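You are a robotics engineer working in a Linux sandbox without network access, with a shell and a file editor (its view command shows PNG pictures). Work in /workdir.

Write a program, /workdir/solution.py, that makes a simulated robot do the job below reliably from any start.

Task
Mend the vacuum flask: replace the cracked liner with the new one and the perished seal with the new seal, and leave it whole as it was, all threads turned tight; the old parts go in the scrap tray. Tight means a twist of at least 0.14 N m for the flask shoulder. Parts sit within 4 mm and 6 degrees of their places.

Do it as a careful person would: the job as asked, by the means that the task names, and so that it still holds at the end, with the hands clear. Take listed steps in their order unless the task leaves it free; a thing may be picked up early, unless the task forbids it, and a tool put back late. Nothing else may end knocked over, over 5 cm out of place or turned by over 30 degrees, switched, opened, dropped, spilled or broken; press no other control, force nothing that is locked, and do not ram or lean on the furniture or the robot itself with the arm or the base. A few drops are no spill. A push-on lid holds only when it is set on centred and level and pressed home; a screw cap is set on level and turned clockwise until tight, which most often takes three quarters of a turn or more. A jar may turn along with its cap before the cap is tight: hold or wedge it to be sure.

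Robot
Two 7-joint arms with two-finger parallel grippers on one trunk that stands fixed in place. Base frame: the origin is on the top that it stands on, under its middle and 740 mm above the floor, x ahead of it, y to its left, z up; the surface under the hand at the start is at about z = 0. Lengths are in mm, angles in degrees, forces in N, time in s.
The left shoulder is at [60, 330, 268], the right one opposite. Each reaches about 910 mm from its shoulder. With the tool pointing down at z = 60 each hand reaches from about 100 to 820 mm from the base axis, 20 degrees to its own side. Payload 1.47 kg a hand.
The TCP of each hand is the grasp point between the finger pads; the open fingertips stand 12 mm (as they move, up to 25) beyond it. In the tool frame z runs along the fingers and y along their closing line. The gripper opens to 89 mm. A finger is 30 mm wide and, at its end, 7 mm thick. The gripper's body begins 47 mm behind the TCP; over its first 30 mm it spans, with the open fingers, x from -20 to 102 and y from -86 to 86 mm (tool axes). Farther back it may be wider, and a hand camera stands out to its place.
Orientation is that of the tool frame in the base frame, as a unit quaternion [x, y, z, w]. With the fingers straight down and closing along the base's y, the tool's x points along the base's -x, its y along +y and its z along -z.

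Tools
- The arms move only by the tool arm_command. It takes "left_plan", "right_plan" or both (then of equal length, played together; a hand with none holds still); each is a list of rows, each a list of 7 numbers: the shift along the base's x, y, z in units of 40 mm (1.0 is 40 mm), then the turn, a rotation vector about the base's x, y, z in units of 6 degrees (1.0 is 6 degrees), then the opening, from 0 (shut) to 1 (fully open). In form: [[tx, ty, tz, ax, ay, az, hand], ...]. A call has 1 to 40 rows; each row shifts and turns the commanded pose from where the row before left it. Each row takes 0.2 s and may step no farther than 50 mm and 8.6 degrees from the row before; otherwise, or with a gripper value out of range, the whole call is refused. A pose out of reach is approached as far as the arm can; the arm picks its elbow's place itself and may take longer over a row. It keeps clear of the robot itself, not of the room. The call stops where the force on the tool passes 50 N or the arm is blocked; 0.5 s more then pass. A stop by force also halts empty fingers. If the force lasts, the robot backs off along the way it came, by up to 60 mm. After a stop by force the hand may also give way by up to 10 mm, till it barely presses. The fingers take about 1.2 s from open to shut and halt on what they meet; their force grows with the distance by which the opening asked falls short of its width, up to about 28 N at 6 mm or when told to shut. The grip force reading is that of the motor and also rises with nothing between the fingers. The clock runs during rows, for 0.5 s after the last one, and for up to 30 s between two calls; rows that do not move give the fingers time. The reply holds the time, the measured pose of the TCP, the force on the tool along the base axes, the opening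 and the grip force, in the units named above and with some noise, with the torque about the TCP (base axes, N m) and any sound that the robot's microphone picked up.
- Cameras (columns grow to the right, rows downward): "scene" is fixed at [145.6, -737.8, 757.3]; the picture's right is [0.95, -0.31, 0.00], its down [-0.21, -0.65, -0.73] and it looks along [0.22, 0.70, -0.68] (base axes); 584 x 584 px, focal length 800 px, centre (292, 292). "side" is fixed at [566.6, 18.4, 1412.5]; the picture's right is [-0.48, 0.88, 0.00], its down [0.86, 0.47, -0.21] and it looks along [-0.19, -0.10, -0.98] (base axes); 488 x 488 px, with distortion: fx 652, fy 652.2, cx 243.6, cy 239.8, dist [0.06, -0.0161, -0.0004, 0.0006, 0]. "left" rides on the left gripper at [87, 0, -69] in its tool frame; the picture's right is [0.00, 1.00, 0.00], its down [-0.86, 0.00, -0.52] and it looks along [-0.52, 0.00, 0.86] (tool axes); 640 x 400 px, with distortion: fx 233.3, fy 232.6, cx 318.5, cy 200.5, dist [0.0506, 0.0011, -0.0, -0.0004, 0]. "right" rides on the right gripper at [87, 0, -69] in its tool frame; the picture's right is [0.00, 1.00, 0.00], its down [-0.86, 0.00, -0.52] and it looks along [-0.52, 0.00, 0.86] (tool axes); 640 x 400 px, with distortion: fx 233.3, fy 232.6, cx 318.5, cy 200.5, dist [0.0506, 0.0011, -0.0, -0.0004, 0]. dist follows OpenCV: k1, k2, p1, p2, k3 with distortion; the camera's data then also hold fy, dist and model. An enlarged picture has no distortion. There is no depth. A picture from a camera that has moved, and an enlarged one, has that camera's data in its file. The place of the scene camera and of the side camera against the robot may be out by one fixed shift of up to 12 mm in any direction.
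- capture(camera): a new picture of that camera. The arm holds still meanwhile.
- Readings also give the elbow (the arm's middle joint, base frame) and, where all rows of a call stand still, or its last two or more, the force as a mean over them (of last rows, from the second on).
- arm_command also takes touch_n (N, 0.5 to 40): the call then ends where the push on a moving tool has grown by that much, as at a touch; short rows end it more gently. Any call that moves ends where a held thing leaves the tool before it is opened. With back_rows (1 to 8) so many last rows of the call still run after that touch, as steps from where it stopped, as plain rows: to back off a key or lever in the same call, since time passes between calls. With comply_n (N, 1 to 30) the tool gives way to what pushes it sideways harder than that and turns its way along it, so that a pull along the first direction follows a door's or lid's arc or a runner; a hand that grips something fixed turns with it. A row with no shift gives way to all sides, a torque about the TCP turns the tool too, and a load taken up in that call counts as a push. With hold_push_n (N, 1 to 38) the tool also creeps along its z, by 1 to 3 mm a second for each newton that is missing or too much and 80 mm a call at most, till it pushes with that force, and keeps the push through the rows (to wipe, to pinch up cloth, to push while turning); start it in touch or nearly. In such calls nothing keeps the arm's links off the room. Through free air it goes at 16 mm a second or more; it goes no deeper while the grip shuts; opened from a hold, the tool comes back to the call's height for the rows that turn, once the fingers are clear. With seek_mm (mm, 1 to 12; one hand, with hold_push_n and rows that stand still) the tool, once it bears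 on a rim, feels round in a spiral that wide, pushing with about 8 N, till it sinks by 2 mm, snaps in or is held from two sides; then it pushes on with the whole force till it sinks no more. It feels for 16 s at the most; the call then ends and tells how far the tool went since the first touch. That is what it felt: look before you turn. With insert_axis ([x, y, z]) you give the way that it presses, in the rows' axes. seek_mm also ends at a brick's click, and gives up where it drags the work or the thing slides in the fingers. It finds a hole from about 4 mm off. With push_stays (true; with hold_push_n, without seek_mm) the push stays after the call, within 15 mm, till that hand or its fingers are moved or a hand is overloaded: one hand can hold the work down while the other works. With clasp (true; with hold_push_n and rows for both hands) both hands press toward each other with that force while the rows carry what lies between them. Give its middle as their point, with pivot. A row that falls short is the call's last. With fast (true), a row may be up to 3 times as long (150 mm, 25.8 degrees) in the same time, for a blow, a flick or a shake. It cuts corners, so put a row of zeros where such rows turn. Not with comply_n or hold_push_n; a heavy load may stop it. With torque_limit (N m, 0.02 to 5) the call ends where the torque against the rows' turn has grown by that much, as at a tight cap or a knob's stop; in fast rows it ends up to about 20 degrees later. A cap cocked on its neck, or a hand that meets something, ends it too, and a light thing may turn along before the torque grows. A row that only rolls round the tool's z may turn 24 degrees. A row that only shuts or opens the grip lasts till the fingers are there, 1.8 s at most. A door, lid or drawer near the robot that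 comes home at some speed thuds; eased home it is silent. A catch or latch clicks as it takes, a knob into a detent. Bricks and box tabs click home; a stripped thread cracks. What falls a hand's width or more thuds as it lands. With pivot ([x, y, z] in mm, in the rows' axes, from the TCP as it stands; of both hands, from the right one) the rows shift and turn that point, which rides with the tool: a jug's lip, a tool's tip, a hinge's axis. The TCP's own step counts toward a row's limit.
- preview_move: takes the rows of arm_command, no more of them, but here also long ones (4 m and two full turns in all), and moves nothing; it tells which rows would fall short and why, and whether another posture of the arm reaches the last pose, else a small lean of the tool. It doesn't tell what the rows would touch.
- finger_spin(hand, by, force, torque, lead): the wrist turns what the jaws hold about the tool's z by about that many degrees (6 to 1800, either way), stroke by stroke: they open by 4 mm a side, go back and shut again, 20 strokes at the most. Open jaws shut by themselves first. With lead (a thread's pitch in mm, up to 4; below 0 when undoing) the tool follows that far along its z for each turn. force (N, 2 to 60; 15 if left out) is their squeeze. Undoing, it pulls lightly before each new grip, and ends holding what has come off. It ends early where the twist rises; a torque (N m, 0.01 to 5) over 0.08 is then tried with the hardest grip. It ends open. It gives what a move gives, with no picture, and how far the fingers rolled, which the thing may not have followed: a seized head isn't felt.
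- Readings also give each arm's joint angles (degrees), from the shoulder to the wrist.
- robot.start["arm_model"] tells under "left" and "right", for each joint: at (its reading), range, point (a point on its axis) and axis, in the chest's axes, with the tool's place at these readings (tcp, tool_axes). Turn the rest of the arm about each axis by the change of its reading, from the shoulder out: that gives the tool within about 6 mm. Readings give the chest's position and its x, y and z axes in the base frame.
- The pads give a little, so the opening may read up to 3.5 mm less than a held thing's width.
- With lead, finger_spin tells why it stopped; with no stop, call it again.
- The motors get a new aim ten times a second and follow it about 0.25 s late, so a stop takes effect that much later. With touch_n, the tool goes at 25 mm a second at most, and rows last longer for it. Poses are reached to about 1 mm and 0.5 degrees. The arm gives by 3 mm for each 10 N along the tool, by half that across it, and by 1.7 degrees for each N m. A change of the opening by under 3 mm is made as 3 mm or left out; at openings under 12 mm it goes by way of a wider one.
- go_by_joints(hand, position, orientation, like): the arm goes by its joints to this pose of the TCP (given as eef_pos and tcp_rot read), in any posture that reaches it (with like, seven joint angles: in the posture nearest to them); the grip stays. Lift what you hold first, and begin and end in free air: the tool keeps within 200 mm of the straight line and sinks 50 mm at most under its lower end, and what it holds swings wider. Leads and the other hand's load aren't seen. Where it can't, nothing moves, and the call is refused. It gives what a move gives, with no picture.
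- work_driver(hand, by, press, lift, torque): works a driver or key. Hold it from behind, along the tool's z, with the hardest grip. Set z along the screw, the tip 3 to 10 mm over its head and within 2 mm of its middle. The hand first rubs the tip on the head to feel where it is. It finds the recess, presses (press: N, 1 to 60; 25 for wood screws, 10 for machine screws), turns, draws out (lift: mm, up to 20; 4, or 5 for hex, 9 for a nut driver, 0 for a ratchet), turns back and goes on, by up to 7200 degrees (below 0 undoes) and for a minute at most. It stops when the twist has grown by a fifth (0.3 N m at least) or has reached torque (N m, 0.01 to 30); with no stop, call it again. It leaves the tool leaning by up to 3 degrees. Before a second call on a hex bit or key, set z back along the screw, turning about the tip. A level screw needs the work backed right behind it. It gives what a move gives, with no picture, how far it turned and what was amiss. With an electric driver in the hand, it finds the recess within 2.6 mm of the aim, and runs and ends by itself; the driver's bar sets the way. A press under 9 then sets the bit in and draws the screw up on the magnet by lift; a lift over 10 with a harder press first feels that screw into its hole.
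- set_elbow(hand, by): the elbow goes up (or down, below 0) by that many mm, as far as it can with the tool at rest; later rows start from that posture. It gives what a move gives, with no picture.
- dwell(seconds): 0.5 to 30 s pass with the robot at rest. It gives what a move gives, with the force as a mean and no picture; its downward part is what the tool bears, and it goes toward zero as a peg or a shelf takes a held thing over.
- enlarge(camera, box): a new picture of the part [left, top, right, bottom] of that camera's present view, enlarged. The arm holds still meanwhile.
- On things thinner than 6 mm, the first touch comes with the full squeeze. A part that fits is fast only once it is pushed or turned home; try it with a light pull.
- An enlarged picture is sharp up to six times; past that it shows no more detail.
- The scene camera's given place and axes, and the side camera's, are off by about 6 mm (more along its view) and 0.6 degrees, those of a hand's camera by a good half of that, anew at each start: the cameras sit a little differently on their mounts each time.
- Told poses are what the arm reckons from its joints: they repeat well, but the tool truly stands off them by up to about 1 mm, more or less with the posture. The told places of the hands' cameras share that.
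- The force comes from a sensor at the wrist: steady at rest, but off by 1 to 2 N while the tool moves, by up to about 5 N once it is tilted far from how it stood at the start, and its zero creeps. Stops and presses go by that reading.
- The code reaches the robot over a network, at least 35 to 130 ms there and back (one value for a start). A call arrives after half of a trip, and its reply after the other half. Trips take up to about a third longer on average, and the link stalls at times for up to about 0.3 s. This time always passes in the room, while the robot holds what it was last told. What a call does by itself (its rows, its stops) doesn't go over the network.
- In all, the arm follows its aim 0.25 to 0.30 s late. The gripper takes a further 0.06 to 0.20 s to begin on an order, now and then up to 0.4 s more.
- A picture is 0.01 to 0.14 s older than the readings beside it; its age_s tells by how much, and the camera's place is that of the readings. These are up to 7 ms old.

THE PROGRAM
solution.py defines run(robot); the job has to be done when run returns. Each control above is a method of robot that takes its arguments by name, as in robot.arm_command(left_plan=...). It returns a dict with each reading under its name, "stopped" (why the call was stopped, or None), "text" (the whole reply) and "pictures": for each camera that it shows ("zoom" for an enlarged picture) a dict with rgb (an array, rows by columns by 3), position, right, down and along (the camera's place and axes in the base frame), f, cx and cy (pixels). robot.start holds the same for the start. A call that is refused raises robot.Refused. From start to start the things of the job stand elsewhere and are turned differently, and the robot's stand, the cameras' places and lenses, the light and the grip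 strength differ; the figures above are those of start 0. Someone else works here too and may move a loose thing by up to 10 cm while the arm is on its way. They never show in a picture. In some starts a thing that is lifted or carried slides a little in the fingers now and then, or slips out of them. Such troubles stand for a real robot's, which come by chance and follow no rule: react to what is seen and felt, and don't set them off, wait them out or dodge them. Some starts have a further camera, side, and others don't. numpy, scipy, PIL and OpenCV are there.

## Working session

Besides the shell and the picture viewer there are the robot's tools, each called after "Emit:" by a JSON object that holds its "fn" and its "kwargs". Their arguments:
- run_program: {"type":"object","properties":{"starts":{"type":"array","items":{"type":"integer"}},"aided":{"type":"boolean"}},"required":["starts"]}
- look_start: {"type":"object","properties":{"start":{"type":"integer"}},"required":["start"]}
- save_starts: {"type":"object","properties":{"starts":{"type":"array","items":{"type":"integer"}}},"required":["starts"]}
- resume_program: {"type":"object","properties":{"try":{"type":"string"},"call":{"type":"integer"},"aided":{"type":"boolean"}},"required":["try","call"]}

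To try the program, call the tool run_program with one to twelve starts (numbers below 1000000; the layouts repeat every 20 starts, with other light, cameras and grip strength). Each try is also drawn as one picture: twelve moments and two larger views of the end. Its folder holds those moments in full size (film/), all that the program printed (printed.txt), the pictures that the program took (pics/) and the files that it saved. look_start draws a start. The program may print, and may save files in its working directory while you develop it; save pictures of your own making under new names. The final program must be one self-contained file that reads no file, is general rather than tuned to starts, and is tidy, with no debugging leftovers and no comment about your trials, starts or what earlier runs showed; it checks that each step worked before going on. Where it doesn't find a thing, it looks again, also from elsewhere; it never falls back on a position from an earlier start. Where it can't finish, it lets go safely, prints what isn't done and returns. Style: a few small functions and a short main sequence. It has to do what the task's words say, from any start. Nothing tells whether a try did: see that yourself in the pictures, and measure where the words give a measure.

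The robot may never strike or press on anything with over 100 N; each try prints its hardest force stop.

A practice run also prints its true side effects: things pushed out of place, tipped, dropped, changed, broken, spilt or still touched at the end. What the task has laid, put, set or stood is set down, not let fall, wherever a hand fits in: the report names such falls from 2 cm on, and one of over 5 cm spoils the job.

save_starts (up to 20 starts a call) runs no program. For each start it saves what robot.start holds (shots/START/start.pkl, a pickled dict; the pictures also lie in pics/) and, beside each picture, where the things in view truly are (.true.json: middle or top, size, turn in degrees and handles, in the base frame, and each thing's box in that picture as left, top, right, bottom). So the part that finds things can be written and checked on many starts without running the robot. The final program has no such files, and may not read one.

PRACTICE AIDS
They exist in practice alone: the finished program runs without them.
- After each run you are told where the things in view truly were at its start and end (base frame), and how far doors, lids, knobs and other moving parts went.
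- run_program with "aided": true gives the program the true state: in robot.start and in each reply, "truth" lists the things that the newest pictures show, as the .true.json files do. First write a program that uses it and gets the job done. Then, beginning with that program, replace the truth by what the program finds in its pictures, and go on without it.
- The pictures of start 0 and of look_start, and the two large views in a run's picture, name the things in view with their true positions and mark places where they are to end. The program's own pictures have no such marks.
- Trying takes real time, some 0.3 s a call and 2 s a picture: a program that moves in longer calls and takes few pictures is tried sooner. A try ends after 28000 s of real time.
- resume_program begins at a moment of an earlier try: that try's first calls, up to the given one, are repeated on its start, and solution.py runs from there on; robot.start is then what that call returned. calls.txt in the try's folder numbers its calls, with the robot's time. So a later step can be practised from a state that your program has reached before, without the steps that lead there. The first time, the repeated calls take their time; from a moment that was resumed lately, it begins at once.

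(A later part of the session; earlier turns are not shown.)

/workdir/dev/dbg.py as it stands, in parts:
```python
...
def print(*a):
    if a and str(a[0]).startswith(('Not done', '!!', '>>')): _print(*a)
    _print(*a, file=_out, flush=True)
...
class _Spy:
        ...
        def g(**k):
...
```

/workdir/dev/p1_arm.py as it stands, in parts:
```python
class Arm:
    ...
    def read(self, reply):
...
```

View /tmp/m.png

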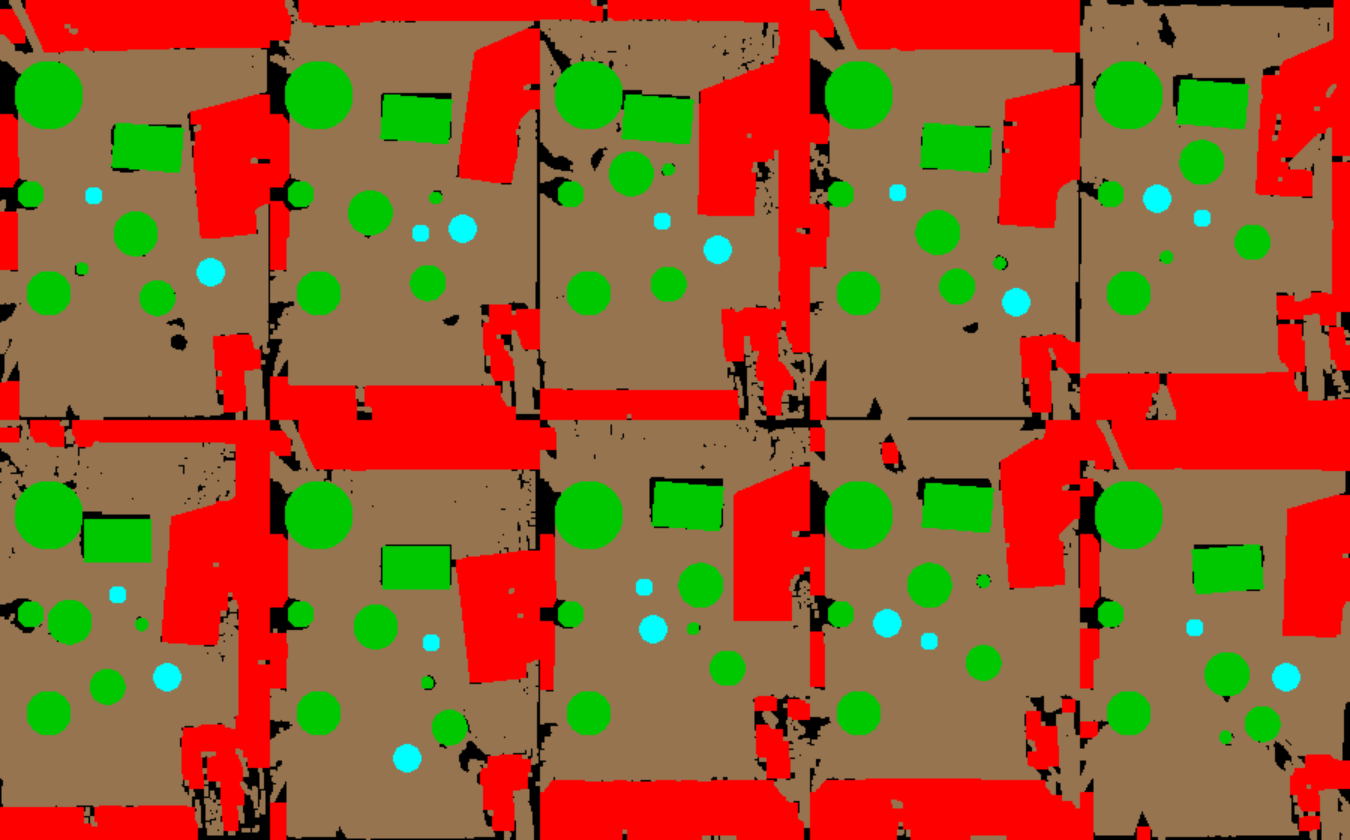

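Emit:
{"fn": "run_program", "kwargs": {"starts": [0,1,2,3,4,5,7,9,10,13], "aided": true}}

```text
start 0: the program ran to its end; ended at 1766 s after 832 calls; force stops 0; side effects: none; picture: runs/048_start0/film.png
truly, at the start (base frame, mm): flask body middle [357.0, -154.0, 68.0], turned -68.0 degrees; new liner middle [419.0, -347.0, 96.0], turned -122.0 degrees; new seal middle [169.0, -246.0, 6.0], turned 30.0 degrees; flask cover middle [348.0, -131.0, 207.0], turned -68.0 degrees; flask shoulder middle [348.0, -131.0, 166.0], turned -68.0 degrees; scrap tray top [383.0, 150.0, 4.0], turned 90.0 degrees; scrap tray middle [383.0, 150.0, 18.0], turned -90.0 degrees; flask leaflet middle [637.0, 69.0, 133.0], turned -84.0 degrees; liner carton middle [419.0, -347.0, 25.0], turned -122.0 degrees
truly, at the end (base frame, mm): flask body middle [348.0, -238.0, 67.0], turned -22.0 degrees; new liner middle [322.0, -265.0, 45.0], turned -21.0 degrees; new seal middle [291.0, -349.0, 45.0], turned 159.0 degrees; pouring ring middle [287.0, -399.0, 23.0], turned 155.0 degrees; cork stopper middle [279.0, -415.0, 21.0], turned 147.0 degrees; flask cover middle [200.0, -15.0, 36.0], turned -8.0 degrees; flask shoulder middle [299.0, -325.0, 46.0], turned 158.0 degrees; cracked liner middle [344.0, 156.0, 97.0], turned -16.0 degrees; perished seal middle [436.0, 155.0, 10.0], turned 75.0 degrees; scrap tray top [383.0, 150.0, 4.0], turned 90.0 degrees; liner carton middle [419.0, -347.0, 25.0], turned -122.0 degrees
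!! setback fit_the_seal the new seal is not in the hand
!! setback fit_the_seal the right arm does not reach [ 208. -329.]
!! setback screw_the_shoulder_on the flask shoulder is not home
!! setback screw_the_shoulder_on the flask shoulder is not home
!! setback screw_the_shoulder_on the flask shoulder is not home
!! setback screw_the_shoulder_on the new seal has left its seat
!! setback screw_the_shoulder_on the flask shoulder is not home
!! setback screw_the_shoulder_on the flask shoulder is not home
!! setback screw_the_shoulder_on the flask shoulder was not found
!! setback screw_the_shoulder_on the flask shoulder was not found
Not done: screw the shoulder on, put the cover on. Reason: the flask shoulder was not found.

start 1: the program ran to its end; ended at 679 s after 342 calls; force stops 0; side effects: none; picture: runs/048_start1/film.png
truly, at the start (base frame, mm): flask body middle [233.0, -90.0, 68.0], turned -86.0 degrees; new liner middle [427.0, -298.0, 96.0], turned -123.0 degrees; new seal middle [451.0, -11.0, 6.0], turned 118.0 degrees; flask cover middle [231.0, -65.0, 207.0], turned -86.0 degrees; flask shoulder middle [231.0, -65.0, 166.0], turned -86.0 degrees; scrap tray top [383.0, 250.0, 4.0], turned 90.0 degrees; liner carton middle [427.0, -298.0, 25.0], turned -123.0 degrees
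truly, at the end (base frame, mm): flask body middle [242.0, -85.0, 68.0], turned -64.0 degrees; new liner middle [232.0, -62.0, 103.0], turned -74.0 degrees; new seal middle [223.0, -56.0, 191.0], turned 73.0 degrees; pouring ring middle [540.0, -115.0, 88.0], turned 166.0 degrees; cork stopper middle [539.0, -115.0, 84.0], turned 166.0 degrees; flask cover middle [401.0, -128.0, 36.0], turned -116.0 degrees; flask shoulder middle [540.0, -115.0, 43.0], turned 166.0 degrees; cracked liner middle [342.0, 256.0, 97.0], turned -5.0 degrees; perished seal middle [432.0, 255.0, 10.0], turned 55.0 degrees; scrap tray top [383.0, 250.0, 4.0], turned 90.0 degrees; liner carton middle [427.0, -298.0, 25.0], turned -123.0 degrees
!! setback fit_the_seal the new seal does not sit level
!! setback fit_the_seal the new seal has been moved
!! setback fit_the_seal the new seal has been moved
!! setback fit_the_seal the new seal has been moved
!! setback fit_the_seal the new seal has been moved
!! setback fit_the_seal the new seal has been moved
!! setback fit_the_seal the new seal has been moved
!! setback fit_the_seal the new seal has been moved
Not done: fit the seal, screw the shoulder on, put the cover on. Reason: the new seal has been moved.

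start 2: the program ran to its end; ended at 915 s after 472 calls; force stops 0; side effects: none; picture: runs/048_start2/film.png
truly, at the start (base frame, mm): flask body middle [181.0, 50.0, 68.0], turned -130.0 degrees; new liner middle [327.0, -299.0, 96.0], turned -99.0 degrees; new seal middle [323.0, 84.0, 6.0], turned 155.0 degrees; flask cover middle [198.0, 70.0, 207.0], turned -130.0 degrees; flask shoulder middle [198.0, 70.0, 166.0], turned -130.0 degrees; scrap tray top [283.0, 250.0, 4.0], turned 90.0 degrees; scrap tray middle [283.0, 250.0, 18.0], turned -90.0 degrees
truly, at the end (base frame, mm): flask body middle [217.0, -51.0, 36.0], turned -12.0 degrees; new liner middle [187.0, -82.0, 45.0], turned -12.0 degrees; new seal middle [169.0, -169.0, 45.0], turned 168.0 degrees; pouring ring middle [156.0, -266.0, 10.0], turned 50.0 degrees; cork stopper middle [16.0, -104.0, 17.0], turned 37.0 degrees; flask cover middle [311.0, -84.0, 36.0], turned -130.0 degrees; flask shoulder middle [174.0, -144.0, 47.0], turned 168.0 degrees; cracked liner middle [245.0, 256.0, 97.0], turned 178.0 degrees; perished seal middle [335.0, 249.0, 10.0], turned 173.0 degrees; scrap tray top [283.0, 250.0, 4.0], turned 90.0 degrees; flask leaflet middle [518.0, 139.0, 133.0], turned -91.0 degrees
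!! setback scrap_the_liner the right arm does not reach [240. 246.]
!! setback screw_the_shoulder_on the flask shoulder is not tight
!! setback screw_the_shoulder_on the flask shoulder is not home
!! setback screw_the_shoulder_on the flask shoulder was not found
!! setback screw_the_shoulder_on the flask shoulder was not found
!! setback screw_the_shoulder_on the flask shoulder was not found
!! setback screw_the_shoulder_on the flask shoulder was not found
!! setback screw_the_shoulder_on the flask shoulder was not found
!! setback screw_the_shoulder_on the flask shoulder was not found
Not done: screw the shoulder on, put the cover on. Reason: the flask shoulder was not found.

start 3: the program ran to its end; ended at 1119 s after 543 calls; force stops 0; side effects: none; picture: runs/048_start3/film.png
truly, at the start (base frame, mm): flask body middle [324.0, -156.0, 68.0], turned -90.0 degrees; new liner middle [389.0, -311.0, 96.0], turned -119.0 degrees; new seal middle [534.0, -229.0, 6.0], turned 177.0 degrees; flask cover middle [324.0, -131.0, 207.0], turned -90.0 degrees; flask shoulder middle [324.0, -131.0, 166.0], turned -90.0 degrees; scrap tray top [383.0, 150.0, 4.0], turned 90.0 degrees; liner carton middle [389.0, -311.0, 25.0], turned -119.0 degrees; flask leaflet middle [630.0, 102.0, 133.0], turned -94.0 degrees; scrap tray middle [383.0, 150.0, 18.0], turned -90.0 degrees
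truly, at the end (base frame, mm): flask body middle [227.0, -41.0, 71.0], turned 60.0 degrees; new liner middle [192.0, -30.0, 45.0], turned 61.0 degrees; new seal middle [116.0, 17.0, 45.0], turned -122.0 degrees; pouring ring middle [39.0, 74.0, 25.0], turned 89.0 degrees; cork stopper middle [40.0, 74.0, 29.0], turned 86.0 degrees; flask cover middle [100.0, 133.0, 36.0], turned -77.0 degrees; flask shoulder middle [138.0, 3.0, 46.0], turned 58.0 degrees; cracked liner middle [341.0, 155.0, 97.0], turned -49.0 degrees; perished seal middle [430.0, 154.0, 10.0], turned 23.0 degrees; scrap tray top [383.0, 150.0, 4.0], turned 90.0 degrees; liner carton middle [389.0, -311.0, 25.0], turned -119.0 degrees
!! setback screw_the_shoulder_on the flask shoulder is not home
!! setback screw_the_shoulder_on the flask shoulder is not home
!! setback screw_the_shoulder_on the flask shoulder is not home
!! setback screw_the_shoulder_on the flask shoulder was not found
!! setback screw_the_shoulder_on the flask shoulder was not found
!! setback screw_the_shoulder_on the flask shoulder was not found
!! setback screw_the_shoulder_on the flask shoulder was not found
!! setback screw_the_shoulder_on the flask shoulder was not found
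Not done: screw the shoulder on, put the cover on. Reason: the flask shoulder was not found.

start 4: the program ran to its end; ended at 800 s after 425 calls; force stops 0; side effects: none; picture: runs/048_start4/film.png
truly, at the start (base frame, mm): flask body middle [282.0, 94.0, 68.0], turned -149.0 degrees; new liner middle [475.0, -156.0, 96.0], turned -82.0 degrees; new seal middle [188.0, -211.0, 6.0], turned -66.0 degrees; flask cover middle [304.0, 108.0, 207.0], turned -149.0 degrees; flask shoulder middle [304.0, 108.0, 166.0], turned -149.0 degrees; scrap tray top [333.0, 300.0, 4.0], turned 90.0 degrees; scrap tray middle [333.0, 300.0, 18.0], turned -90.0 degrees; flask leaflet middle [587.0, 203.0, 133.0], turned -93.0 degrees; liner carton middle [475.0, -156.0, 25.0], turned -82.0 degrees
truly, at the end (base frame, mm): flask body middle [293.0, 87.0, 68.0], turned -124.0 degrees; new liner middle [307.0, 107.0, 103.0], turned -30.0 degrees; new seal middle [355.0, 178.0, 21.0], turned 147.0 degrees; pouring ring middle [156.0, -15.0, 88.0], turned 71.0 degrees; cork stopper middle [155.0, -16.0, 84.0], turned 71.0 degrees; flask cover middle [307.0, -77.0, 36.0], turned -168.0 degrees; flask shoulder middle [156.0, -14.0, 43.0], turned 71.0 degrees; cracked liner middle [294.0, 303.0, 97.0], turned -96.0 degrees; perished seal middle [384.0, 306.0, 10.0], turned -146.0 degrees; scrap tray top [333.0, 300.0, 4.0], turned 90.0 degrees; flask leaflet middle [587.0, 203.0, 133.0], turned -93.0 degrees
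!! setback fit_the_seal the new seal does not sit level
!! setback fit_the_seal the new seal does not come off
!! setback fit_the_seal the new seal is not in the hand
!! setback fit_the_seal the right hand was held up on its way (None)
!! setback fit_the_seal the new seal was not found
!! setback fit_the_seal the new seal was not found
!! setback fit_the_seal the new seal was not found
!! setback fit_the_seal the new seal was not found
Not done: fit the seal, screw the shoulder on, put the cover on. Reason: the new seal was not found.

start 5: the program ran to its end; ended at 1102 s after 571 calls; force stops 0; side effects: none; picture: runs/048_start5/film.png
truly, at the start (base frame, mm): flask body middle [118.0, -40.0, 68.0], turned -96.0 degrees; new liner middle [255.0, -245.0, 96.0], turned -117.0 degrees; new seal middle [370.0, -31.0, 6.0], turned -67.0 degrees; flask cover middle [121.0, -15.0, 207.0], turned -96.0 degrees; flask shoulder middle [121.0, -15.0, 166.0], turned -96.0 degrees; scrap tray top [283.0, 250.0, 4.0], turned 90.0 degrees; scrap tray middle [283.0, 250.0, 18.0], turned -90.0 degrees; flask leaflet middle [543.0, 111.0, 133.0], turned -95.0 degrees
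truly, at the end (base frame, mm): flask body middle [170.0, -49.0, 68.0], turned 46.0 degrees; new liner middle [154.0, -67.0, 103.0], turned 20.0 degrees; new seal middle [153.0, -67.0, 192.0], turned -65.0 degrees; pouring ring middle [153.0, -67.0, 211.0], turned -106.0 degrees; cork stopper middle [154.0, -67.0, 207.0], turned -100.0 degrees; flask cover middle [285.0, 60.0, 36.0], turned -60.0 degrees; flask shoulder middle [153.0, -68.0, 166.0], turned -99.0 degrees; cracked liner middle [244.0, 255.0, 97.0], turned -66.0 degrees; perished seal middle [335.0, 256.0, 10.0], turned -105.0 degrees; scrap tray top [283.0, 250.0, 4.0], turned 90.0 degrees
!! setback screw_the_shoulder_on the flask shoulder is not home
!! setback screw_the_shoulder_on the flask shoulder is not tight
!! setback screw_the_shoulder_on the flask shoulder is not home
!! setback screw_the_shoulder_on the flask shoulder was not found
!! setback screw_the_shoulder_on the flask shoulder was not found
!! setback screw_the_shoulder_on the flask shoulder was not found
!! setback screw_the_shoulder_on the flask shoulder was not found
!! setback screw_the_shoulder_on the flask shoulder was not found
Not done: screw the shoulder on, put the cover on. Reason: the flask shoulder was not found.

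start 7: the program ran to its end; ended at 708 s after 357 calls; force stops 0; side effects: none; picture: runs/048_start7/film.png
truly, at the start (base frame, mm): flask body middle [258.0, -64.0, 68.0], turned -69.0 degrees; new liner middle [497.0, -381.0, 96.0], turned -103.0 degrees; new seal middle [424.0, -229.0, 6.0], turned 75.0 degrees; flask cover middle [249.0, -40.0, 207.0], turned -69.0 degrees; flask shoulder middle [249.0, -40.0, 166.0], turned -69.0 degrees; scrap tray top [383.0, 150.0, 4.0], turned 90.0 degrees; scrap tray middle [383.0, 150.0, 18.0], turned -90.0 degrees; flask leaflet middle [634.0, -16.0, 133.0], turned -83.0 degrees
truly, at the end (base frame, mm): flask body middle [215.0, 41.0, 36.0], turned 67.0 degrees; new liner middle [174.0, 34.0, 45.0], turned 67.0 degrees; new seal middle [92.0, 71.0, 46.0], turned -113.0 degrees; pouring ring middle [-30.0, 152.0, 22.0], turned 70.0 degrees; cork stopper middle [-32.0, 153.0, 20.0], turned 68.0 degrees; flask cover middle [430.0, -90.0, 36.0], turned -178.0 degrees; flask shoulder middle [116.0, 60.0, 47.0], turned 67.0 degrees; cracked liner middle [341.0, 156.0, 97.0], turned -48.0 degrees; perished seal middle [431.0, 154.0, 10.0], turned 45.0 degrees; scrap tray top [384.0, 151.0, 4.0], turned 90.0 degrees
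!! setback screw_the_shoulder_on the flask shoulder is not home
!! setback screw_the_shoulder_on the flask shoulder was not found
!! setback screw_the_shoulder_on the flask shoulder was not found
!! setback screw_the_shoulder_on the flask shoulder was not found
!! setback screw_the_shoulder_on the flask shoulder was not found
!! setback screw_the_shoulder_on the flask shoulder was not found
!! setback screw_the_shoulder_on the flask shoulder was not found
!! setback screw_the_shoulder_on the flask shoulder was not found
Not done: screw the shoulder on, put the cover on. Reason: the flask shoulder was not found.

start 9: the program ran to its end; ended at 700 s after 353 calls; force stops 0; side effects: none; picture: runs/048_start9/film.png
truly, at the start (base frame, mm): flask body middle [431.0, 71.0, 68.0], turned -90.0 degrees; new liner middle [518.0, -179.0, 96.0], turned -114.0 degrees; new seal middle [406.0, -49.0, 6.0], turned 46.0 degrees; flask cover middle [431.0, 96.0, 207.0], turned -90.0 degrees; flask shoulder middle [431.0, 96.0, 166.0], turned -90.0 degrees; scrap tray top [383.0, 350.0, 4.0], turned 90.0 degrees; liner carton middle [518.0, -179.0, 25.0], turned -114.0 degrees
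truly, at the end (base frame, mm): flask body middle [372.0, -18.0, 58.0], turned -39.0 degrees; new liner middle [333.0, -31.0, 45.0], turned 142.0 degrees; new seal middle [276.0, -101.0, 45.0], turned 140.0 degrees; pouring ring middle [207.0, -224.0, 22.0], turned 17.0 degrees; cork stopper middle [205.0, -227.0, 19.0], turned -7.0 degrees; flask cover middle [245.0, 91.0, 36.0], turned -160.0 degrees; flask shoulder middle [293.0, -80.0, 46.0], turned -40.0 degrees; cracked liner middle [346.0, 355.0, 97.0], turned 56.0 degrees; perished seal middle [436.0, 356.0, 10.0], turned 103.0 degrees; scrap tray top [383.0, 350.0, 4.0], turned 90.0 degrees; flask leaflet middle [632.0, 182.0, 133.0], turned -90.0 degrees
!! setback screw_the_shoulder_on the flask shoulder is not home
!! setback screw_the_shoulder_on the flask shoulder was not found
!! setback screw_the_shoulder_on the flask shoulder was not found
!! setback screw_the_shoulder_on the flask shoulder was not found
!! setback screw_the_shoulder_on the flask shoulder was not found
!! setback screw_the_shoulder_on the flask shoulder was not found
!! setback screw_the_shoulder_on the flask shoulder was not found
!! setback screw_the_shoulder_on the flask shoulder was not found
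Not done: screw the shoulder on, put the cover on. Reason: the flask shoulder was not found.

start 10: the program ran to its end; ended at 570 s after 280 calls; force stops 0; side effects: none; picture: runs/048_start10/film.png
truly, at the start (base frame, mm): flask body middle [315.0, 77.0, 68.0], turned -48.0 degrees; new liner middle [474.0, -163.0, 96.0], turned -120.0 degrees; new seal middle [476.0, 110.0, 6.0], turned -42.0 degrees; flask cover middle [298.0, 96.0, 207.0], turned -48.0 degrees; flask shoulder middle [298.0, 96.0, 166.0], turned -48.0 degrees; scrap tray top [383.0, 350.0, 4.0], turned 90.0 degrees; scrap tray middle [383.0, 350.0, 18.0], turned -90.0 degrees; liner carton middle [474.0, -163.0, 25.0], turned -120.0 degrees; flask leaflet middle [635.0, 298.0, 133.0], turned -85.0 degrees
truly, at the end (base frame, mm): flask body middle [326.0, 91.0, 68.0], turned -23.0 degrees; new liner middle [303.0, 101.0, 103.0], turned -74.0 degrees; new seal middle [406.0, 110.0, 6.0], turned -44.0 degrees; pouring ring middle [153.0, -25.0, 88.0], turned 171.0 degrees; cork stopper middle [153.0, -26.0, 84.0], turned 172.0 degrees; flask cover middle [299.0, -90.0, 36.0], turned -66.0 degrees; flask shoulder middle [153.0, -25.0, 43.0], turned 171.0 degrees; cracked liner middle [342.0, 357.0, 97.0], turned 25.0 degrees; perished seal middle [430.0, 352.0, 10.0], turned -36.0 degrees; scrap tray top [383.0, 350.0, 4.0], turned 90.0 degrees; flask leaflet middle [635.0, 298.0, 133.0], turned -85.0 degrees; scrap tray middle [383.0, 350.0, 18.0], turned -90.0 degrees; liner carton middle [474.0, -163.0, 25.0], turned -120.0 degrees
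!! setback fit_the_seal the new seal has been moved
!! setback fit_the_seal the fingers met something at the new seal
!! setback fit_the_seal the fingers met something at the new seal
!! setback fit_the_seal the fingers met something at the new seal
!! setback fit_the_seal the fingers met something at the new seal
!! setback fit_the_seal the fingers met something at the new seal
!! setback fit_the_seal the fingers met something at the new seal
!! setback fit_the_seal the fingers met something at the new seal
Not done: fit the seal, screw the shoulder on, put the cover on. Reason: the fingers met something at the new seal.

start 13: the program ran to its end; ended at 854 s after 440 calls; force stops 0; side effects: none; picture: runs/048_start13/film.png
truly, at the start (base frame, mm): flask body middle [260.0, -56.0, 68.0], turned -109.0 degrees; new liner middle [516.0, -141.0, 96.0], turned -79.0 degrees; new seal middle [334.0, 80.0, 6.0], turned -58.0 degrees; flask cover middle [268.0, -32.0, 207.0], turned -109.0 degrees; flask shoulder middle [268.0, -32.0, 166.0], turned -109.0 degrees; scrap tray top [383.0, 300.0, 4.0], turned 90.0 degrees; scrap tray middle [383.0, 300.0, 18.0], turned -90.0 degrees; liner carton middle [516.0, -141.0, 25.0], turned -79.0 degrees
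truly, at the end (base frame, mm): flask body middle [365.0, -116.0, 35.0], turned 41.0 degrees; new liner middle [370.0, -158.0, 46.0], turned 41.0 degrees; new seal middle [430.0, -226.0, 46.0], turned 41.0 degrees; pouring ring middle [512.0, -399.0, 10.0], turned 68.0 degrees; cork stopper middle [512.0, -399.0, 29.0], turned 59.0 degrees; flask cover middle [455.0, 20.0, 36.0], turned -109.0 degrees; flask shoulder middle [412.0, -206.0, 46.0], turned 39.0 degrees; cracked liner middle [347.0, 299.0, 97.0], turned -34.0 degrees; perished seal middle [436.0, 304.0, 10.0], turned -64.0 degrees; scrap tray top [383.0, 300.0, 4.0], turned 90.0 degrees
!! setback fit_the_seal the new seal does not sit level
!! setback screw_the_shoulder_on the flask shoulder is not home
!! setback screw_the_shoulder_on the flask shoulder was not found
!! setback screw_the_shoulder_on the flask shoulder was not found
!! setback screw_the_shoulder_on the flask shoulder was not found
!! setback screw_the_shoulder_on the flask shoulder was not found
!! setback screw_the_shoulder_on the flask shoulder was not found
!! setback screw_the_shoulder_on the flask shoulder was not found
!! setback screw_the_shoulder_on the flask shoulder was not found
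Not done: screw the shoulder on, put the cover on. Reason: the flask shoulder was not found.
```

```bash
cd /workdir
grep -n -A14 "TIGHT" runs/048_start9/log.txt | tail -22 | cut -c1-190; for s in 0 1 2 3 4 5 7 9 10 13; do echo "== $s"; grep -h "CANT\|PRESS\|!! setback fit\|THERE new seal" runs/048_start$s/log.txt | cut -c1-60 | tr -s ' ' | tr '\n' ';' | cut -c1-700; echo; done
```

```text
404- 262  549.9 r 3  p=[435.8, 101.1, 194.0] h=-34 F=[-1.82, -1.18, 27.42] M=[-0.77, 0.62, 0.17] w=50.4 g=26.7 j=[54, 21, -5, 96, 1, 63, 82]
405:   TIGHT -83.22378714690089 0.17 27.42
406- 263  551.7 r 6 {'hold_push_n': 28} p=[435.9, 101.0, 193.9] h=-36 F=[-1.5, 0.1, 28.2] M=[-0.87, 0.6, 0.21] w=50.4 g=27.6 j=[54, 21, -6, 96, 1, 63, 84]
407- 264  552.9 r 3  p=[436.0, 100.9, 193.9] h=-36 F=[-1.36, 0.27, 28.24] M=[-0.84, 0.6, 0.14] w=50.4 g=27.8 j=[54, 21, -6, 96, 1, 63, 84]
408:   TIGHT -85.22378714690089 0.14 28.24
409- 265  554.7 r 6 {'hold_push_n': 28} p=[436.8, 101.0, 193.8] h=-38 F=[-0.2, -1.3, 28.2] M=[-0.83, 0.64, 0.41] w=50.4 g=27.7 j=[54, 21, -6, 96, 1, 63, 86]
410- 266  556.0 r 3  p=[436.8, 101.0, 193.8] h=-38 F=[-0.26, -1.36, 28.62] M=[-0.83, 0.63, 0.3] w=50.4 g=27.9 j=[54, 21, -6, 96, 1, 63, 86]
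411:   TIGHT -87.22378714690089 0.3 28.62
412- 267  558.2 r 8 {'hold_push_n': 1} p=[432.0, 97.6, 194.1] h=-38 F=[1.34, 1.2, 6.11] M=[-0.07, 0.06, 0.0] w=50.4 g=27.0 j=[54, 20, -6, 97, 1, 63, 87]
413- 268  559.8 r 3  p=[432.1, 97.9, 195.0] h=-38 F=[0.1, 0.6, 0.67] M=[-0.09, 0.07, 0.0] w=66.8 g=0.1 j=[54, 20, -6, 97, 1, 63, 87]
414- 269  561.8 r 7  p=[432.1, 96.7, 300.5] h=-38 F=[-0.2, 0.2, -3.1] M=[-0.02, -0.02, 0.0] w=50.4 g=28.1 j=[53, 18, -5, 82, 1, 80, 86]
415- 270  564.9 r 12  p=[431.1, 95.0, 300.4] h=49 F=[0.1, 0.3, -3.1] M=[-0.04, 0.04, 0.0] w=50.4 g=27.3 j=[44, 17, 5, 84, -1, 79, 0]
416- 271  565.9 r 2  p=[430.2, 94.1, 281.6] h=50 F=[0.1, 0.3, -3.5] M=[-0.05, 0.03, 0.0] w=50.4 g=27.4 j=[44, 17, 6, 87, -1, 76, 0]
417- 272  569.3 r 14 {'touch_n': 6} p=[430.6, 94.4, 255.4] h=50 F=[0.1, 0.4, -3.1] M=[-0.06, 0.04, 0.0] w=50.4 g=27.7 j=[44, 17, 6, 91, -2, 72, 0]
418-   PRESS flask shoulder -5.1 -3.1
419- 273  570.4 r 2  p=[430.6, 94.9, 275.2] h=50 F=[-0.1, 0.1, -3.1] M=[-0.01, 0.01, 0.0] w=50.4 g=27.4 j=[44, 17, 6, 88, -2, 75, 0]
420-!! setback screw_the_shoulder_on the flask shoulder is not home
421- 274  571.2 r 1  p=[430.7, 94.9, 275.3] h=50 F=[-0.08, 0.21, -3.22] M=[-0.04, 0.03, 0.0] w=50.4 g=27.7 j=[44, 17, 6, 88, -2, 75, 0]
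422- 275  572.8 r 3  p=[430.7, 94.9, 275.2] h=50 F=[-0.35, 0.25, 0.22] M=[-0.04, -0.05, 0.0] w=66.8 g=0.1 j=[44, 17, 6, 88, -2, 75, 0]
423-      NOTE ['heard: thud']
424- 276  573.8 r 2  p=[430.4, 93.8, 300.2] h=50 F=[-0.1, 0.0, 0.9] M=[0.0, 0.0, 0.0] w=66.8 g=0.0 j=[44, 17, 6, 84, -2, 79, 0]
425- 277  576.4 r 10  p=[339.6, -200.2, 429.7] h=25 F=[0.1, 0.4, 1.2] M=[-0.06, 0.04, 0.0] w=66.8 g=0.0 j=[34, -30, -6, 111, -3, 98, 4]
== 0
!! setback fit_the_seal the new seal is not in the hand;!! setback fit_the_seal the right arm does not reach [ 208. ; THERE new seal 1.0 0.82; CANT 1.26 7.0; THERE new seal 1.0 0.58; CANT 0.98 21.0; THERE new seal 1.0 0.65; CANT 0.19 30.0; PRESS new seal 0.2 0.6; PRESS flask shoulder -5.8 -4.2; PRESS flask shoulder -5.2 -4.4; PRESS flask shoulder -6.0 -4.6; CANT 0.57 37.0; THERE new seal 1.0 0.72; CANT 0.23 -107.0; PRESS new seal 0.2 0.3; PRESS flask shoulder -5.4 -4.7; PRESS flask shoulder -6.0 -4.3;

== 1
 THERE new seal 1.0 0.72; CANT 3.75 154.0;!! setback fit_the_seal the new seal does not sit level; CANT 3.64 153.0; THERE new seal 0.74 0.21;!! setback fit_the_seal the new seal has been moved; CANT 3.61 152.0; THERE new seal 0.76 0.21;!! setback fit_the_seal the new seal has been moved; CANT 3.55 152.0; THERE new seal 0.72 0.23;!! setback fit_the_seal the new seal has been moved; CANT 3.63 153.0; THERE new seal 0.8 0.22; THERE new seal 0.62 0.21;!! setback fit_the_seal the new seal has been moved; CANT 3.52 150.0; THERE new seal 0.55 0.21;!! setback fit_the_seal the new seal has been moved; CANT 3.5 150.0; THERE new seal 0.6 0.21;!! setback fit_the_seal the new seal has been moved; CANT 3.5

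== 2
 THERE new seal 1.0 0.7; CANT 0.98 20.0; THERE new seal 1.0 0.62; CANT 0.15 -29.0; PRESS new seal 0.7 0.9; PRESS flask shoulder -6.1 -4.3;

== 3
 THERE new seal 1.0 0.64; CANT 1.0 108.0; THERE new seal 1.0 0.62; CANT 0.12 24.0; PRESS new seal 0.9 1.2; PRESS flask shoulder -5.5 -4.1; PRESS flask shoulder -5.9 -4.1; PRESS flask shoulder -6.0 -4.2;

== 4
 THERE new seal 1.0 0.76; CANT 3.25 59.0;!! setback fit_the_seal the new seal does not sit level; CANT 3.26 59.0; THERE new seal 1.0 0.65; THERE new seal 1.0 0.68; THERE new seal 1.0 0.69; THERE new seal 1.0 0.7;!! setback fit_the_seal the new seal does not come off; CANT 3.96 59.0; THERE new seal 1.0 0.71; THERE new seal 1.0 0.69; THERE new seal 1.0 0.69;!! setback fit_the_seal the new seal is not in the hand;!! setback fit_the_seal the right hand was held up on its wa;!! setback fit_the_seal the new seal was not found;!! setback fit_the_seal the new seal was not found;!! setback fit_the_seal the new seal was not found;!! setback fit_the_seal the new seal was not found;

== 5
 THERE new seal 1.0 0.64; CANT 0.31 15.0; PRESS new seal 0.7 0.9; PRESS flask shoulder -5.4 -3.7; PRESS flask shoulder -5.3 -3.9;

== 7
 THERE new seal 1.0 0.82; CANT 0.24 45.0; PRESS new seal 0.4 0.4; PRESS flask shoulder -5.7 -4.3;

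== 9
 THERE new seal 1.0 0.55; CANT 0.2 -11.0; PRESS new seal 0.7 2.1; PRESS flask shoulder -5.1 -3.1;

== 10
 THERE new seal 0.16 0.42;!! setback fit_the_seal the new seal has been moved; THERE new seal 1.0 0.79;!! setback fit_the_seal the fingers met something at the new; THERE new seal 1.0 0.82;!! setback fit_the_seal the fingers met something at the new; THERE new seal 1.0 0.82;!! setback fit_the_seal the fingers met something at the new; THERE new seal 1.0 0.81;!! setback fit_the_seal the fingers met something at the new; THERE new seal 1.0 0.83;!! setback fit_the_seal the fingers met something at the new; THERE new seal 1.0 0.83;!! setback fit_the_seal the fingers met something at the new; THERE new seal 1.0 0.83;!! setback fit_the_seal the fingers met something at the new;

== 13
 THERE new seal 1.0 0.78; CANT 2.69 -118.0;!! setback fit_the_seal the new seal does not sit level; CANT 2.69 -118.0; THERE new seal 1.0 0.41; THERE new seal 1.0 0.81; CANT 1.15 57.0; THERE new seal 1.0 0.61; CANT 1.19 57.0; THERE new seal 1.0 0.6; CANT 1.15 54.0; THERE new seal 1.0 0.64; CANT 0.09 39.0; PRESS new seal 0.6 0.6; PRESS flask shoulder -5.6 -5.0;
```

```bash
cd /workdir; cat > dev/seal_tab.py <<'EOF'
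import sys,re,numpy as np
np.set_printoptions(precision=1,suppress=True)
for run in sys.argv[1:]:
    L=open(f'runs/{run}/log.txt').read().split('\n'); S=None; last=None; state=0
    for i,l in enumerate(L):
        m=re.match(r'\s+LOCATED (new seal|new liner) \[(.*?), (.*?)\] err \[(.*?)\]',l)
        if m:
            xy=np.array([float(m[2]),float(m[3])]); err=np.array(m[4].split(),float)
            if m[1]=='new seal': S=(xy,err); g=None
            else: Ln=(xy,err); state=1 if S else 0; seq=[]
        m=re.match(r'\s*(\d+) .*p=\[(.*?), (.*?), (.*?)\] h=(\S+) F=\[.*, (\S+)\] M.* w=(\S+) g=(\S+)',l)
        if m:
            p=np.array([float(m[k]) for k in (2,3,4)]); h=float(m[5]); w=float(m[7])
            if S and g is None and w<23 and p[2]<40: g=(p,h)
            if state and p[2]<225: seq.append((int(m[1]),p,h,w,float(m[8]),float(m[6])))
        if l.startswith('   CANT') and state and g:
            state=0; u=lambda a:np.array([np.cos(np.radians(a)),np.sin(np.radians(a))])
            n,p,h=seq[0][:3]; F=np.array([u(h),u(h+90)])
            a=(S[0]-S[1]-g[0][:2])@u(g[1]); a2=(S[0]-g[0][:2])@u(g[1])
            k=[q for q in seq if q[3]>30][0]; off=F@(k[1][:2]-Ln[0])
            c=l.split(); print(run[4:],k[0],'pick scatter %.1f'%a2,'pick vis %.1f'%(a-a2),'place scatter',off,'liner vis',F@Ln[1],'sum',off+F@Ln[1]+[a,0],'CANT',c[1],'rel dir',round((float(c[2])-h+180)%360-180),'|',' '.join(f'z{q[1][2]:.0f}w{q[3]:.1f}g{q[4]:.0f}' for q in seq[1:7]))
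EOF
python dev/seal_tab.py 048_start{0,1,2,3,4,5,7,9,13}; echo; grep -n -m1 -B12 -A3 "met something" runs/048_start10/log.txt | cut -c1-200; echo; grep -n "SCREW\|TIGHT" runs/048_start2/log.txt | head -30 | cut -c1-130
```

```text
300-   PEAK sight [403.6 107. ] 0.86
301-   SIGHT new seal [405.29, 110.98] [0.0, 0.0]
302- 194  402.1 r 23  p=[481.4, 70.4, 299.9] h=150 F=[0.1, 0.8, 0.0] M=[-0.12, 0.01, -0.01] w=82.4 g=0.0 j=[30, 22, 18, 78, -7, 81, -102]
303- 195 r enlarge locate:new seal
304-   PEAK sight [406.5 114.6] 0.86
305-   SIGHT new seal [404.91, 110.76] [0.0, 0.0]
306-   LOCATED new seal [405.1, 110.87] err [-0.9  0.9] cam [1.56, -3.96, -0.53, -0.22]
307- 196  405.5 r 13  p=[404.6, 109.2, 300.2] h=50 F=[0.3, 0.1, 0.1] M=[-0.02, 0.04, -0.01] w=66.4 g=0.0 j=[43, 16, 10, 85, -3, 79, 4]
308- 197  408.1 r 10  p=[404.4, 110.0, 41.7] h=50 F=[0.4, 0.6, 0.2] M=[-0.1, 0.05, -0.01] w=66.4 g=0.0 j=[46, 31, 7, 107, -6, 42, 6]
309- 198 r capture straddle:new seal
310-   THERE new seal 1.0 0.79
311- 199  409.6 r 5 {'touch_n': 3.0} p=[405.1, 111.0, 34.6] h=50 F=[0.2, 0.9, 0.6] M=[-0.14, 0.06, -0.03] w=66.4 g=0.1 j=[46, 32, 7, 107, -6, 41, 6] STOP stopped in row 4 (right hand): the force on th
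312:!! setback fit_the_seal the fingers met something at the new seal
313- 200  410.4 r 1  p=[405.3, 110.7, 34.7] h=50 F=[0.33, 0.74, 0.4] M=[-0.12, 0.08, -0.01] w=66.4 g=0.1 j=[46, 32, 7, 107, -6, 41, 6]
314- 201  412.1 r 3  p=[405.3, 110.7, 34.6] h=50 F=[0.32, 0.47, 0.18] M=[-0.07, 0.04, -0.01] w=82.4 g=0.1 j=[46, 32, 7, 107, -6, 41, 6]
315- 202  415.1 r 12  p=[404.6, 110.6, 300.3] h=50 F=[0.8, 0.1, -0.1] M=[-0.03, 0.12, -0.01] w=82.4 g=0.0 j=[44, 16, 10, 84, -3, 79, 4]

101:   UNSCREW 738.0815472458678 stopped in row 20 (right hand): the torque grew by the amount asked; the commanded pose is now th
421:   SCREW 35.45870522779876 [202.1  69.  202.7] 0.02 stopped in row 9 (right hand): the torque grew by the amount asked; the co
424:   TIGHT 92.54129477220124 0.0 27.41
427:   TIGHT 90.54129477220124 0.04 27.25
430:   TIGHT 88.54129477220124 0.04 26.73
433:   TIGHT 86.54129477220124 0.02 26.38
436:   TIGHT 84.54129477220124 0.02 26.59
439:   TIGHT 82.54129477220124 0.02 26.48
442:   TIGHT 80.54129477220124 0.01 27.93
445:   TIGHT 78.54129477220124 0.04 25.54
448:   TIGHT 76.54129477220124 0.04 27.0
451:   TIGHT 74.54129477220124 0.03 27.24
454:   TIGHT 72.54129477220124 0.04 27.07
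457:   TIGHT 70.54129477220124 0.02 28.55
460:   TIGHT 68.54129477220124 0.03 27.0
463:   TIGHT 66.54129477220124 0.02 27.18
466:   TIGHT 64.54129477220124 0.03 26.96
469:   TIGHT 62.54129477220124 0.02 27.06
472:   TIGHT 60.54129477220124 0.04 28.78
475:   TIGHT 58.54129477220124 0.04 26.19
478:   TIGHT 56.54129477220124 0.05 28.25
481:   TIGHT 54.54129477220124 0.04 26.97
518:   UNSCREW 41.26662725753519 stopped in row 7 (right hand): the torque grew by the amount asked; the commanded pose is now the
576:   SCREW 260.0 [209.6  73.1 201.1] 0.04 None
583:   SCREW 520.0 [206.9  73.6 198.1] 0.04 None
590:   SCREW 730.3573072766264 [208.8  72.  195.6] 0.04 stopped in row 24 (right hand): the torque grew by the amount asked; the c
593:   TIGHT -82.35730727662637 0.09 28.99
596:   TIGHT -84.35730727662637 0.12 26.48
599:   TIGHT -86.35730727662637 0.17 27.71
602:   TIGHT -88.35730727662637 0.16 27.9
```

```bash
cd /workdir; sed -i "s/m=re.match(r'\\\\s\*(\\\\d+) .\*p=.*/m=re.match(r'\\\\s*(\\\\d+) .*? p=\\\\[(.*?), (.*?), (.*?)\\\\] h=(\\\\S+) F=\\\\[.*?, .*?, (.*?)\\\\] M.* w=(\\\\S+) g=(\\\\S+)',l)/; s/if m\[1\]=='new seal': S=(xy,err); g=None/if m[1]=='new seal':\n                if not state: S=(xy,err); g=None/" dev/seal_tab.py; python dev/seal_tab.py 048_start{0,1,2,3,4,5,7,9,13}; sed -n 412,421p runs/048_start2/log.txt | cut -c1-220; grep -n -B14 "does not reach" runs/048_start0/log.txt | cut -c1-150
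```

```text
start0 242 pick scatter -0.1 pick vis -1.0 place scatter [0.3 0.5] liner vis [ 0.4 -1.1] sum [-0.5 -0.7] CANT 1.26 rel dir -23 | z221w40.4g1 z219w40.4g1 z208w40.8g2 z210w44.8g0 z210w59.6g0
start1 194 pick scatter -0.4 pick vis -0.7 place scatter [-0.1  0.2] liner vis [0.1 1.4] sum [-1.1  1.6] CANT 3.75 rel dir 94 | z221w40.3g0 z220w40.3g0 z208w40.3g0 z208w45.6g0 z208w60.5g0
start2 223 pick scatter -0.5 pick vis -0.7 place scatter [ 0.3 -0.4] liner vis [-0.5 -1.2] sum [-1.4 -1.6] CANT 0.98 rel dir -50 | z220w40.8g0 z212w43.5g6 z210w44.0g8 z210w45.2g0 z210w60.4g0
start3 191 pick scatter 0.2 pick vis 0.9 place scatter [-0.3  0.4] liner vis [0.1 0.9] sum [1.  1.3] CANT 1.0 rel dir 68 | z222w40.0g1 z214w43.2g8 z213w43.6g11 z213w44.8g0 z213w60.0g0
start4 213 pick scatter 0.3 pick vis 1.2 place scatter [0.5 0.5] liner vis [-1.7 -1. ] sum [ 0.2 -0.5] CANT 3.25 rel dir -1 | z221w40.8g1 z215w38.8g3 z214w37.6g0 z214w44.8g0 z213w59.6g0
start5 205 pick scatter 0.6 pick vis 1.0 place scatter [ 0.5 -0.2] liner vis [-0.9 -1.1] sum [ 1.2 -1.3] CANT 0.31 rel dir -5 | z220w39.7g1 z217w40.9g3 z216w40.9g2 z216w45.5g0 z216w60.3g0
start7 210 pick scatter -0.5 pick vis 0.7 place scatter [0.4 0.5] liner vis [0.2 1.5] sum [0.8 2. ] CANT 0.24 rel dir -15 | z222w40.5g1 z219w42.0g4 z218w42.0g4 z219w45.2g0 z218w60.4g0
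start9 197 pick scatter 0.3 pick vis -1.1 place scatter [ 0.5 -0.3] liner vis [-1.  -0.8] sum [-1.3 -1.1] CANT 0.2 rel dir -61 | z221w40.4g1 z206w43.6g10 z206w43.6g11 z206w44.8g0 z206w60.0g0
start13 195 pick scatter -0.8 pick vis -0.7 place scatter [-0.4 -0.1] liner vis [-0.4  0.7] sum [-2.3  0.6] CANT 2.69 rel dir -178 | z220w40.9g0 z218w37.1g1 z216w39.9g1 z216w45.1g0 z217w59.8g0
start13 263 pick scatter -0.9 pick vis 0.1 place scatter [ 0.8 -0.4] liner vis [0.  0.7] sum [0.1 0.3] CANT 1.15 rel dir -3 | z220w39.9g1 z200w42.0g5 z200w42.0g6 z199w44.8g0 z199w59.8g0
      T cork stopper [293.0, 51.0, 310.0] yaw -101.0 tilt 0 [281.0, 339.0]
      T flask shoulder [293.0, 51.0, 269.0] yaw -100.0 tilt 0 [226.0, 312.0]
   PEAK sight [206.5  65.2] 0.78
   SIGHT new seal [203.29, 67.39] [0.19, -0.23]
   LOCATED new seal [203.1, 67.49] err [ 1.1 -1.5] cam [-4.07, 1.51, -0.21, -0.06]
 267  542.0 r 5  p=[202.8, 67.1, 300.2] h=-160 F=[0.0, -0.4, -0.6] M=[0.05, 0.0, 0.01] w=51.7 g=23.4 j=[70, -11, 0, 117, 0, 74, -130]
 268  543.0 r 2  p=[203.1, 67.6, 288.0] h=-160 F=[0.0, -0.4, -0.7] M=[0.05, 0.01, 0.01] w=51.7 g=23.3 j=[70, -11, 0, 119, 0, 72, -130]
 269  546.6 r 17 {'touch_n': 2.5} p=[203.1, 68.2, 224.7] h=-160 F=[-0.3, -0.7, 0.5] M=[0.13, 0.03, 0.01] w=51.7 g=23.4 j=[70, -8, 1, 127, 0, 62, -130] STOP stopped in row 15 (right hand): the force on the tool changed by
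 270  548.9 r 26 {'hold_push_n': 16, 'torque_limit': 0.08} p=[202.1, 69.0, 202.7] h=165 F=[-0.4, -0.6, -3.9] M=[0.04, 0.01, 0.02] w=51.7 g=23.6 j=[66, -7, 4, 129, 0, 58, -95] STOP stopped in row 9 (right hand): the torqu
   SCREW 35.45870522779876 [202.1  69.  202.7] 0.02 stopped in row 9 (right hand): the torque grew by the amount asked; the commanded pose is now the measured one
291- 191 r capture look_round:new seal
292- 192  383.7 r 23  p=[320.7, -205.3, 430.5] h=-50 F=[0.1, 0.4, -0.2] M=[-0.08, 0.02, 0.0] w=16.0 g=0.1 j=[3, -34, 14, 113, 8, 100, 66]
293- 193 r capture look_round:new seal
294-   PEAK search [ 210. -328.] 0.64
295-   PEAK search [ 196. -216.] 0.03
296- 194  386.1 r 6  p=[210.2, -244.4, 299.8] h=-90 F=[0.2, 0.4, 0.0] M=[-0.07, 0.04, -0.02] w=16.0 g=0.1 j=[-3, -68, 16, 149, 15, 98, 95]
297- 195 r enlarge locate:new seal
298-   PEAK sight [ 207.6 -330.4] 0.85
299-   SIGHT new seal [207.56, -328.73] [0.0, 0.0]
300- 196  391.5 r 23  p=[208.0, -414.5, 299.9] h=90 F=[0.1, 0.5, -0.3] M=[-0.06, 0.04, 0.0] w=16.0 g=0.0 j=[59, -91, -28, 144, -33, 122, -50]
301- 197 r enlarge locate:new seal
302-   PEAK sight [ 208.2 -326.9] 0.87
303-   SIGHT new seal [207.76, -328.46] [0.0, 0.0]
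304-   LOCATED new seal [207.66, -328.59] err [ 1.7 -0.6] cam [1.2, 0.01, 0.35, -0.19]
305:!! setback fit_the_seal the right arm does not reach [ 208. -329.]
```

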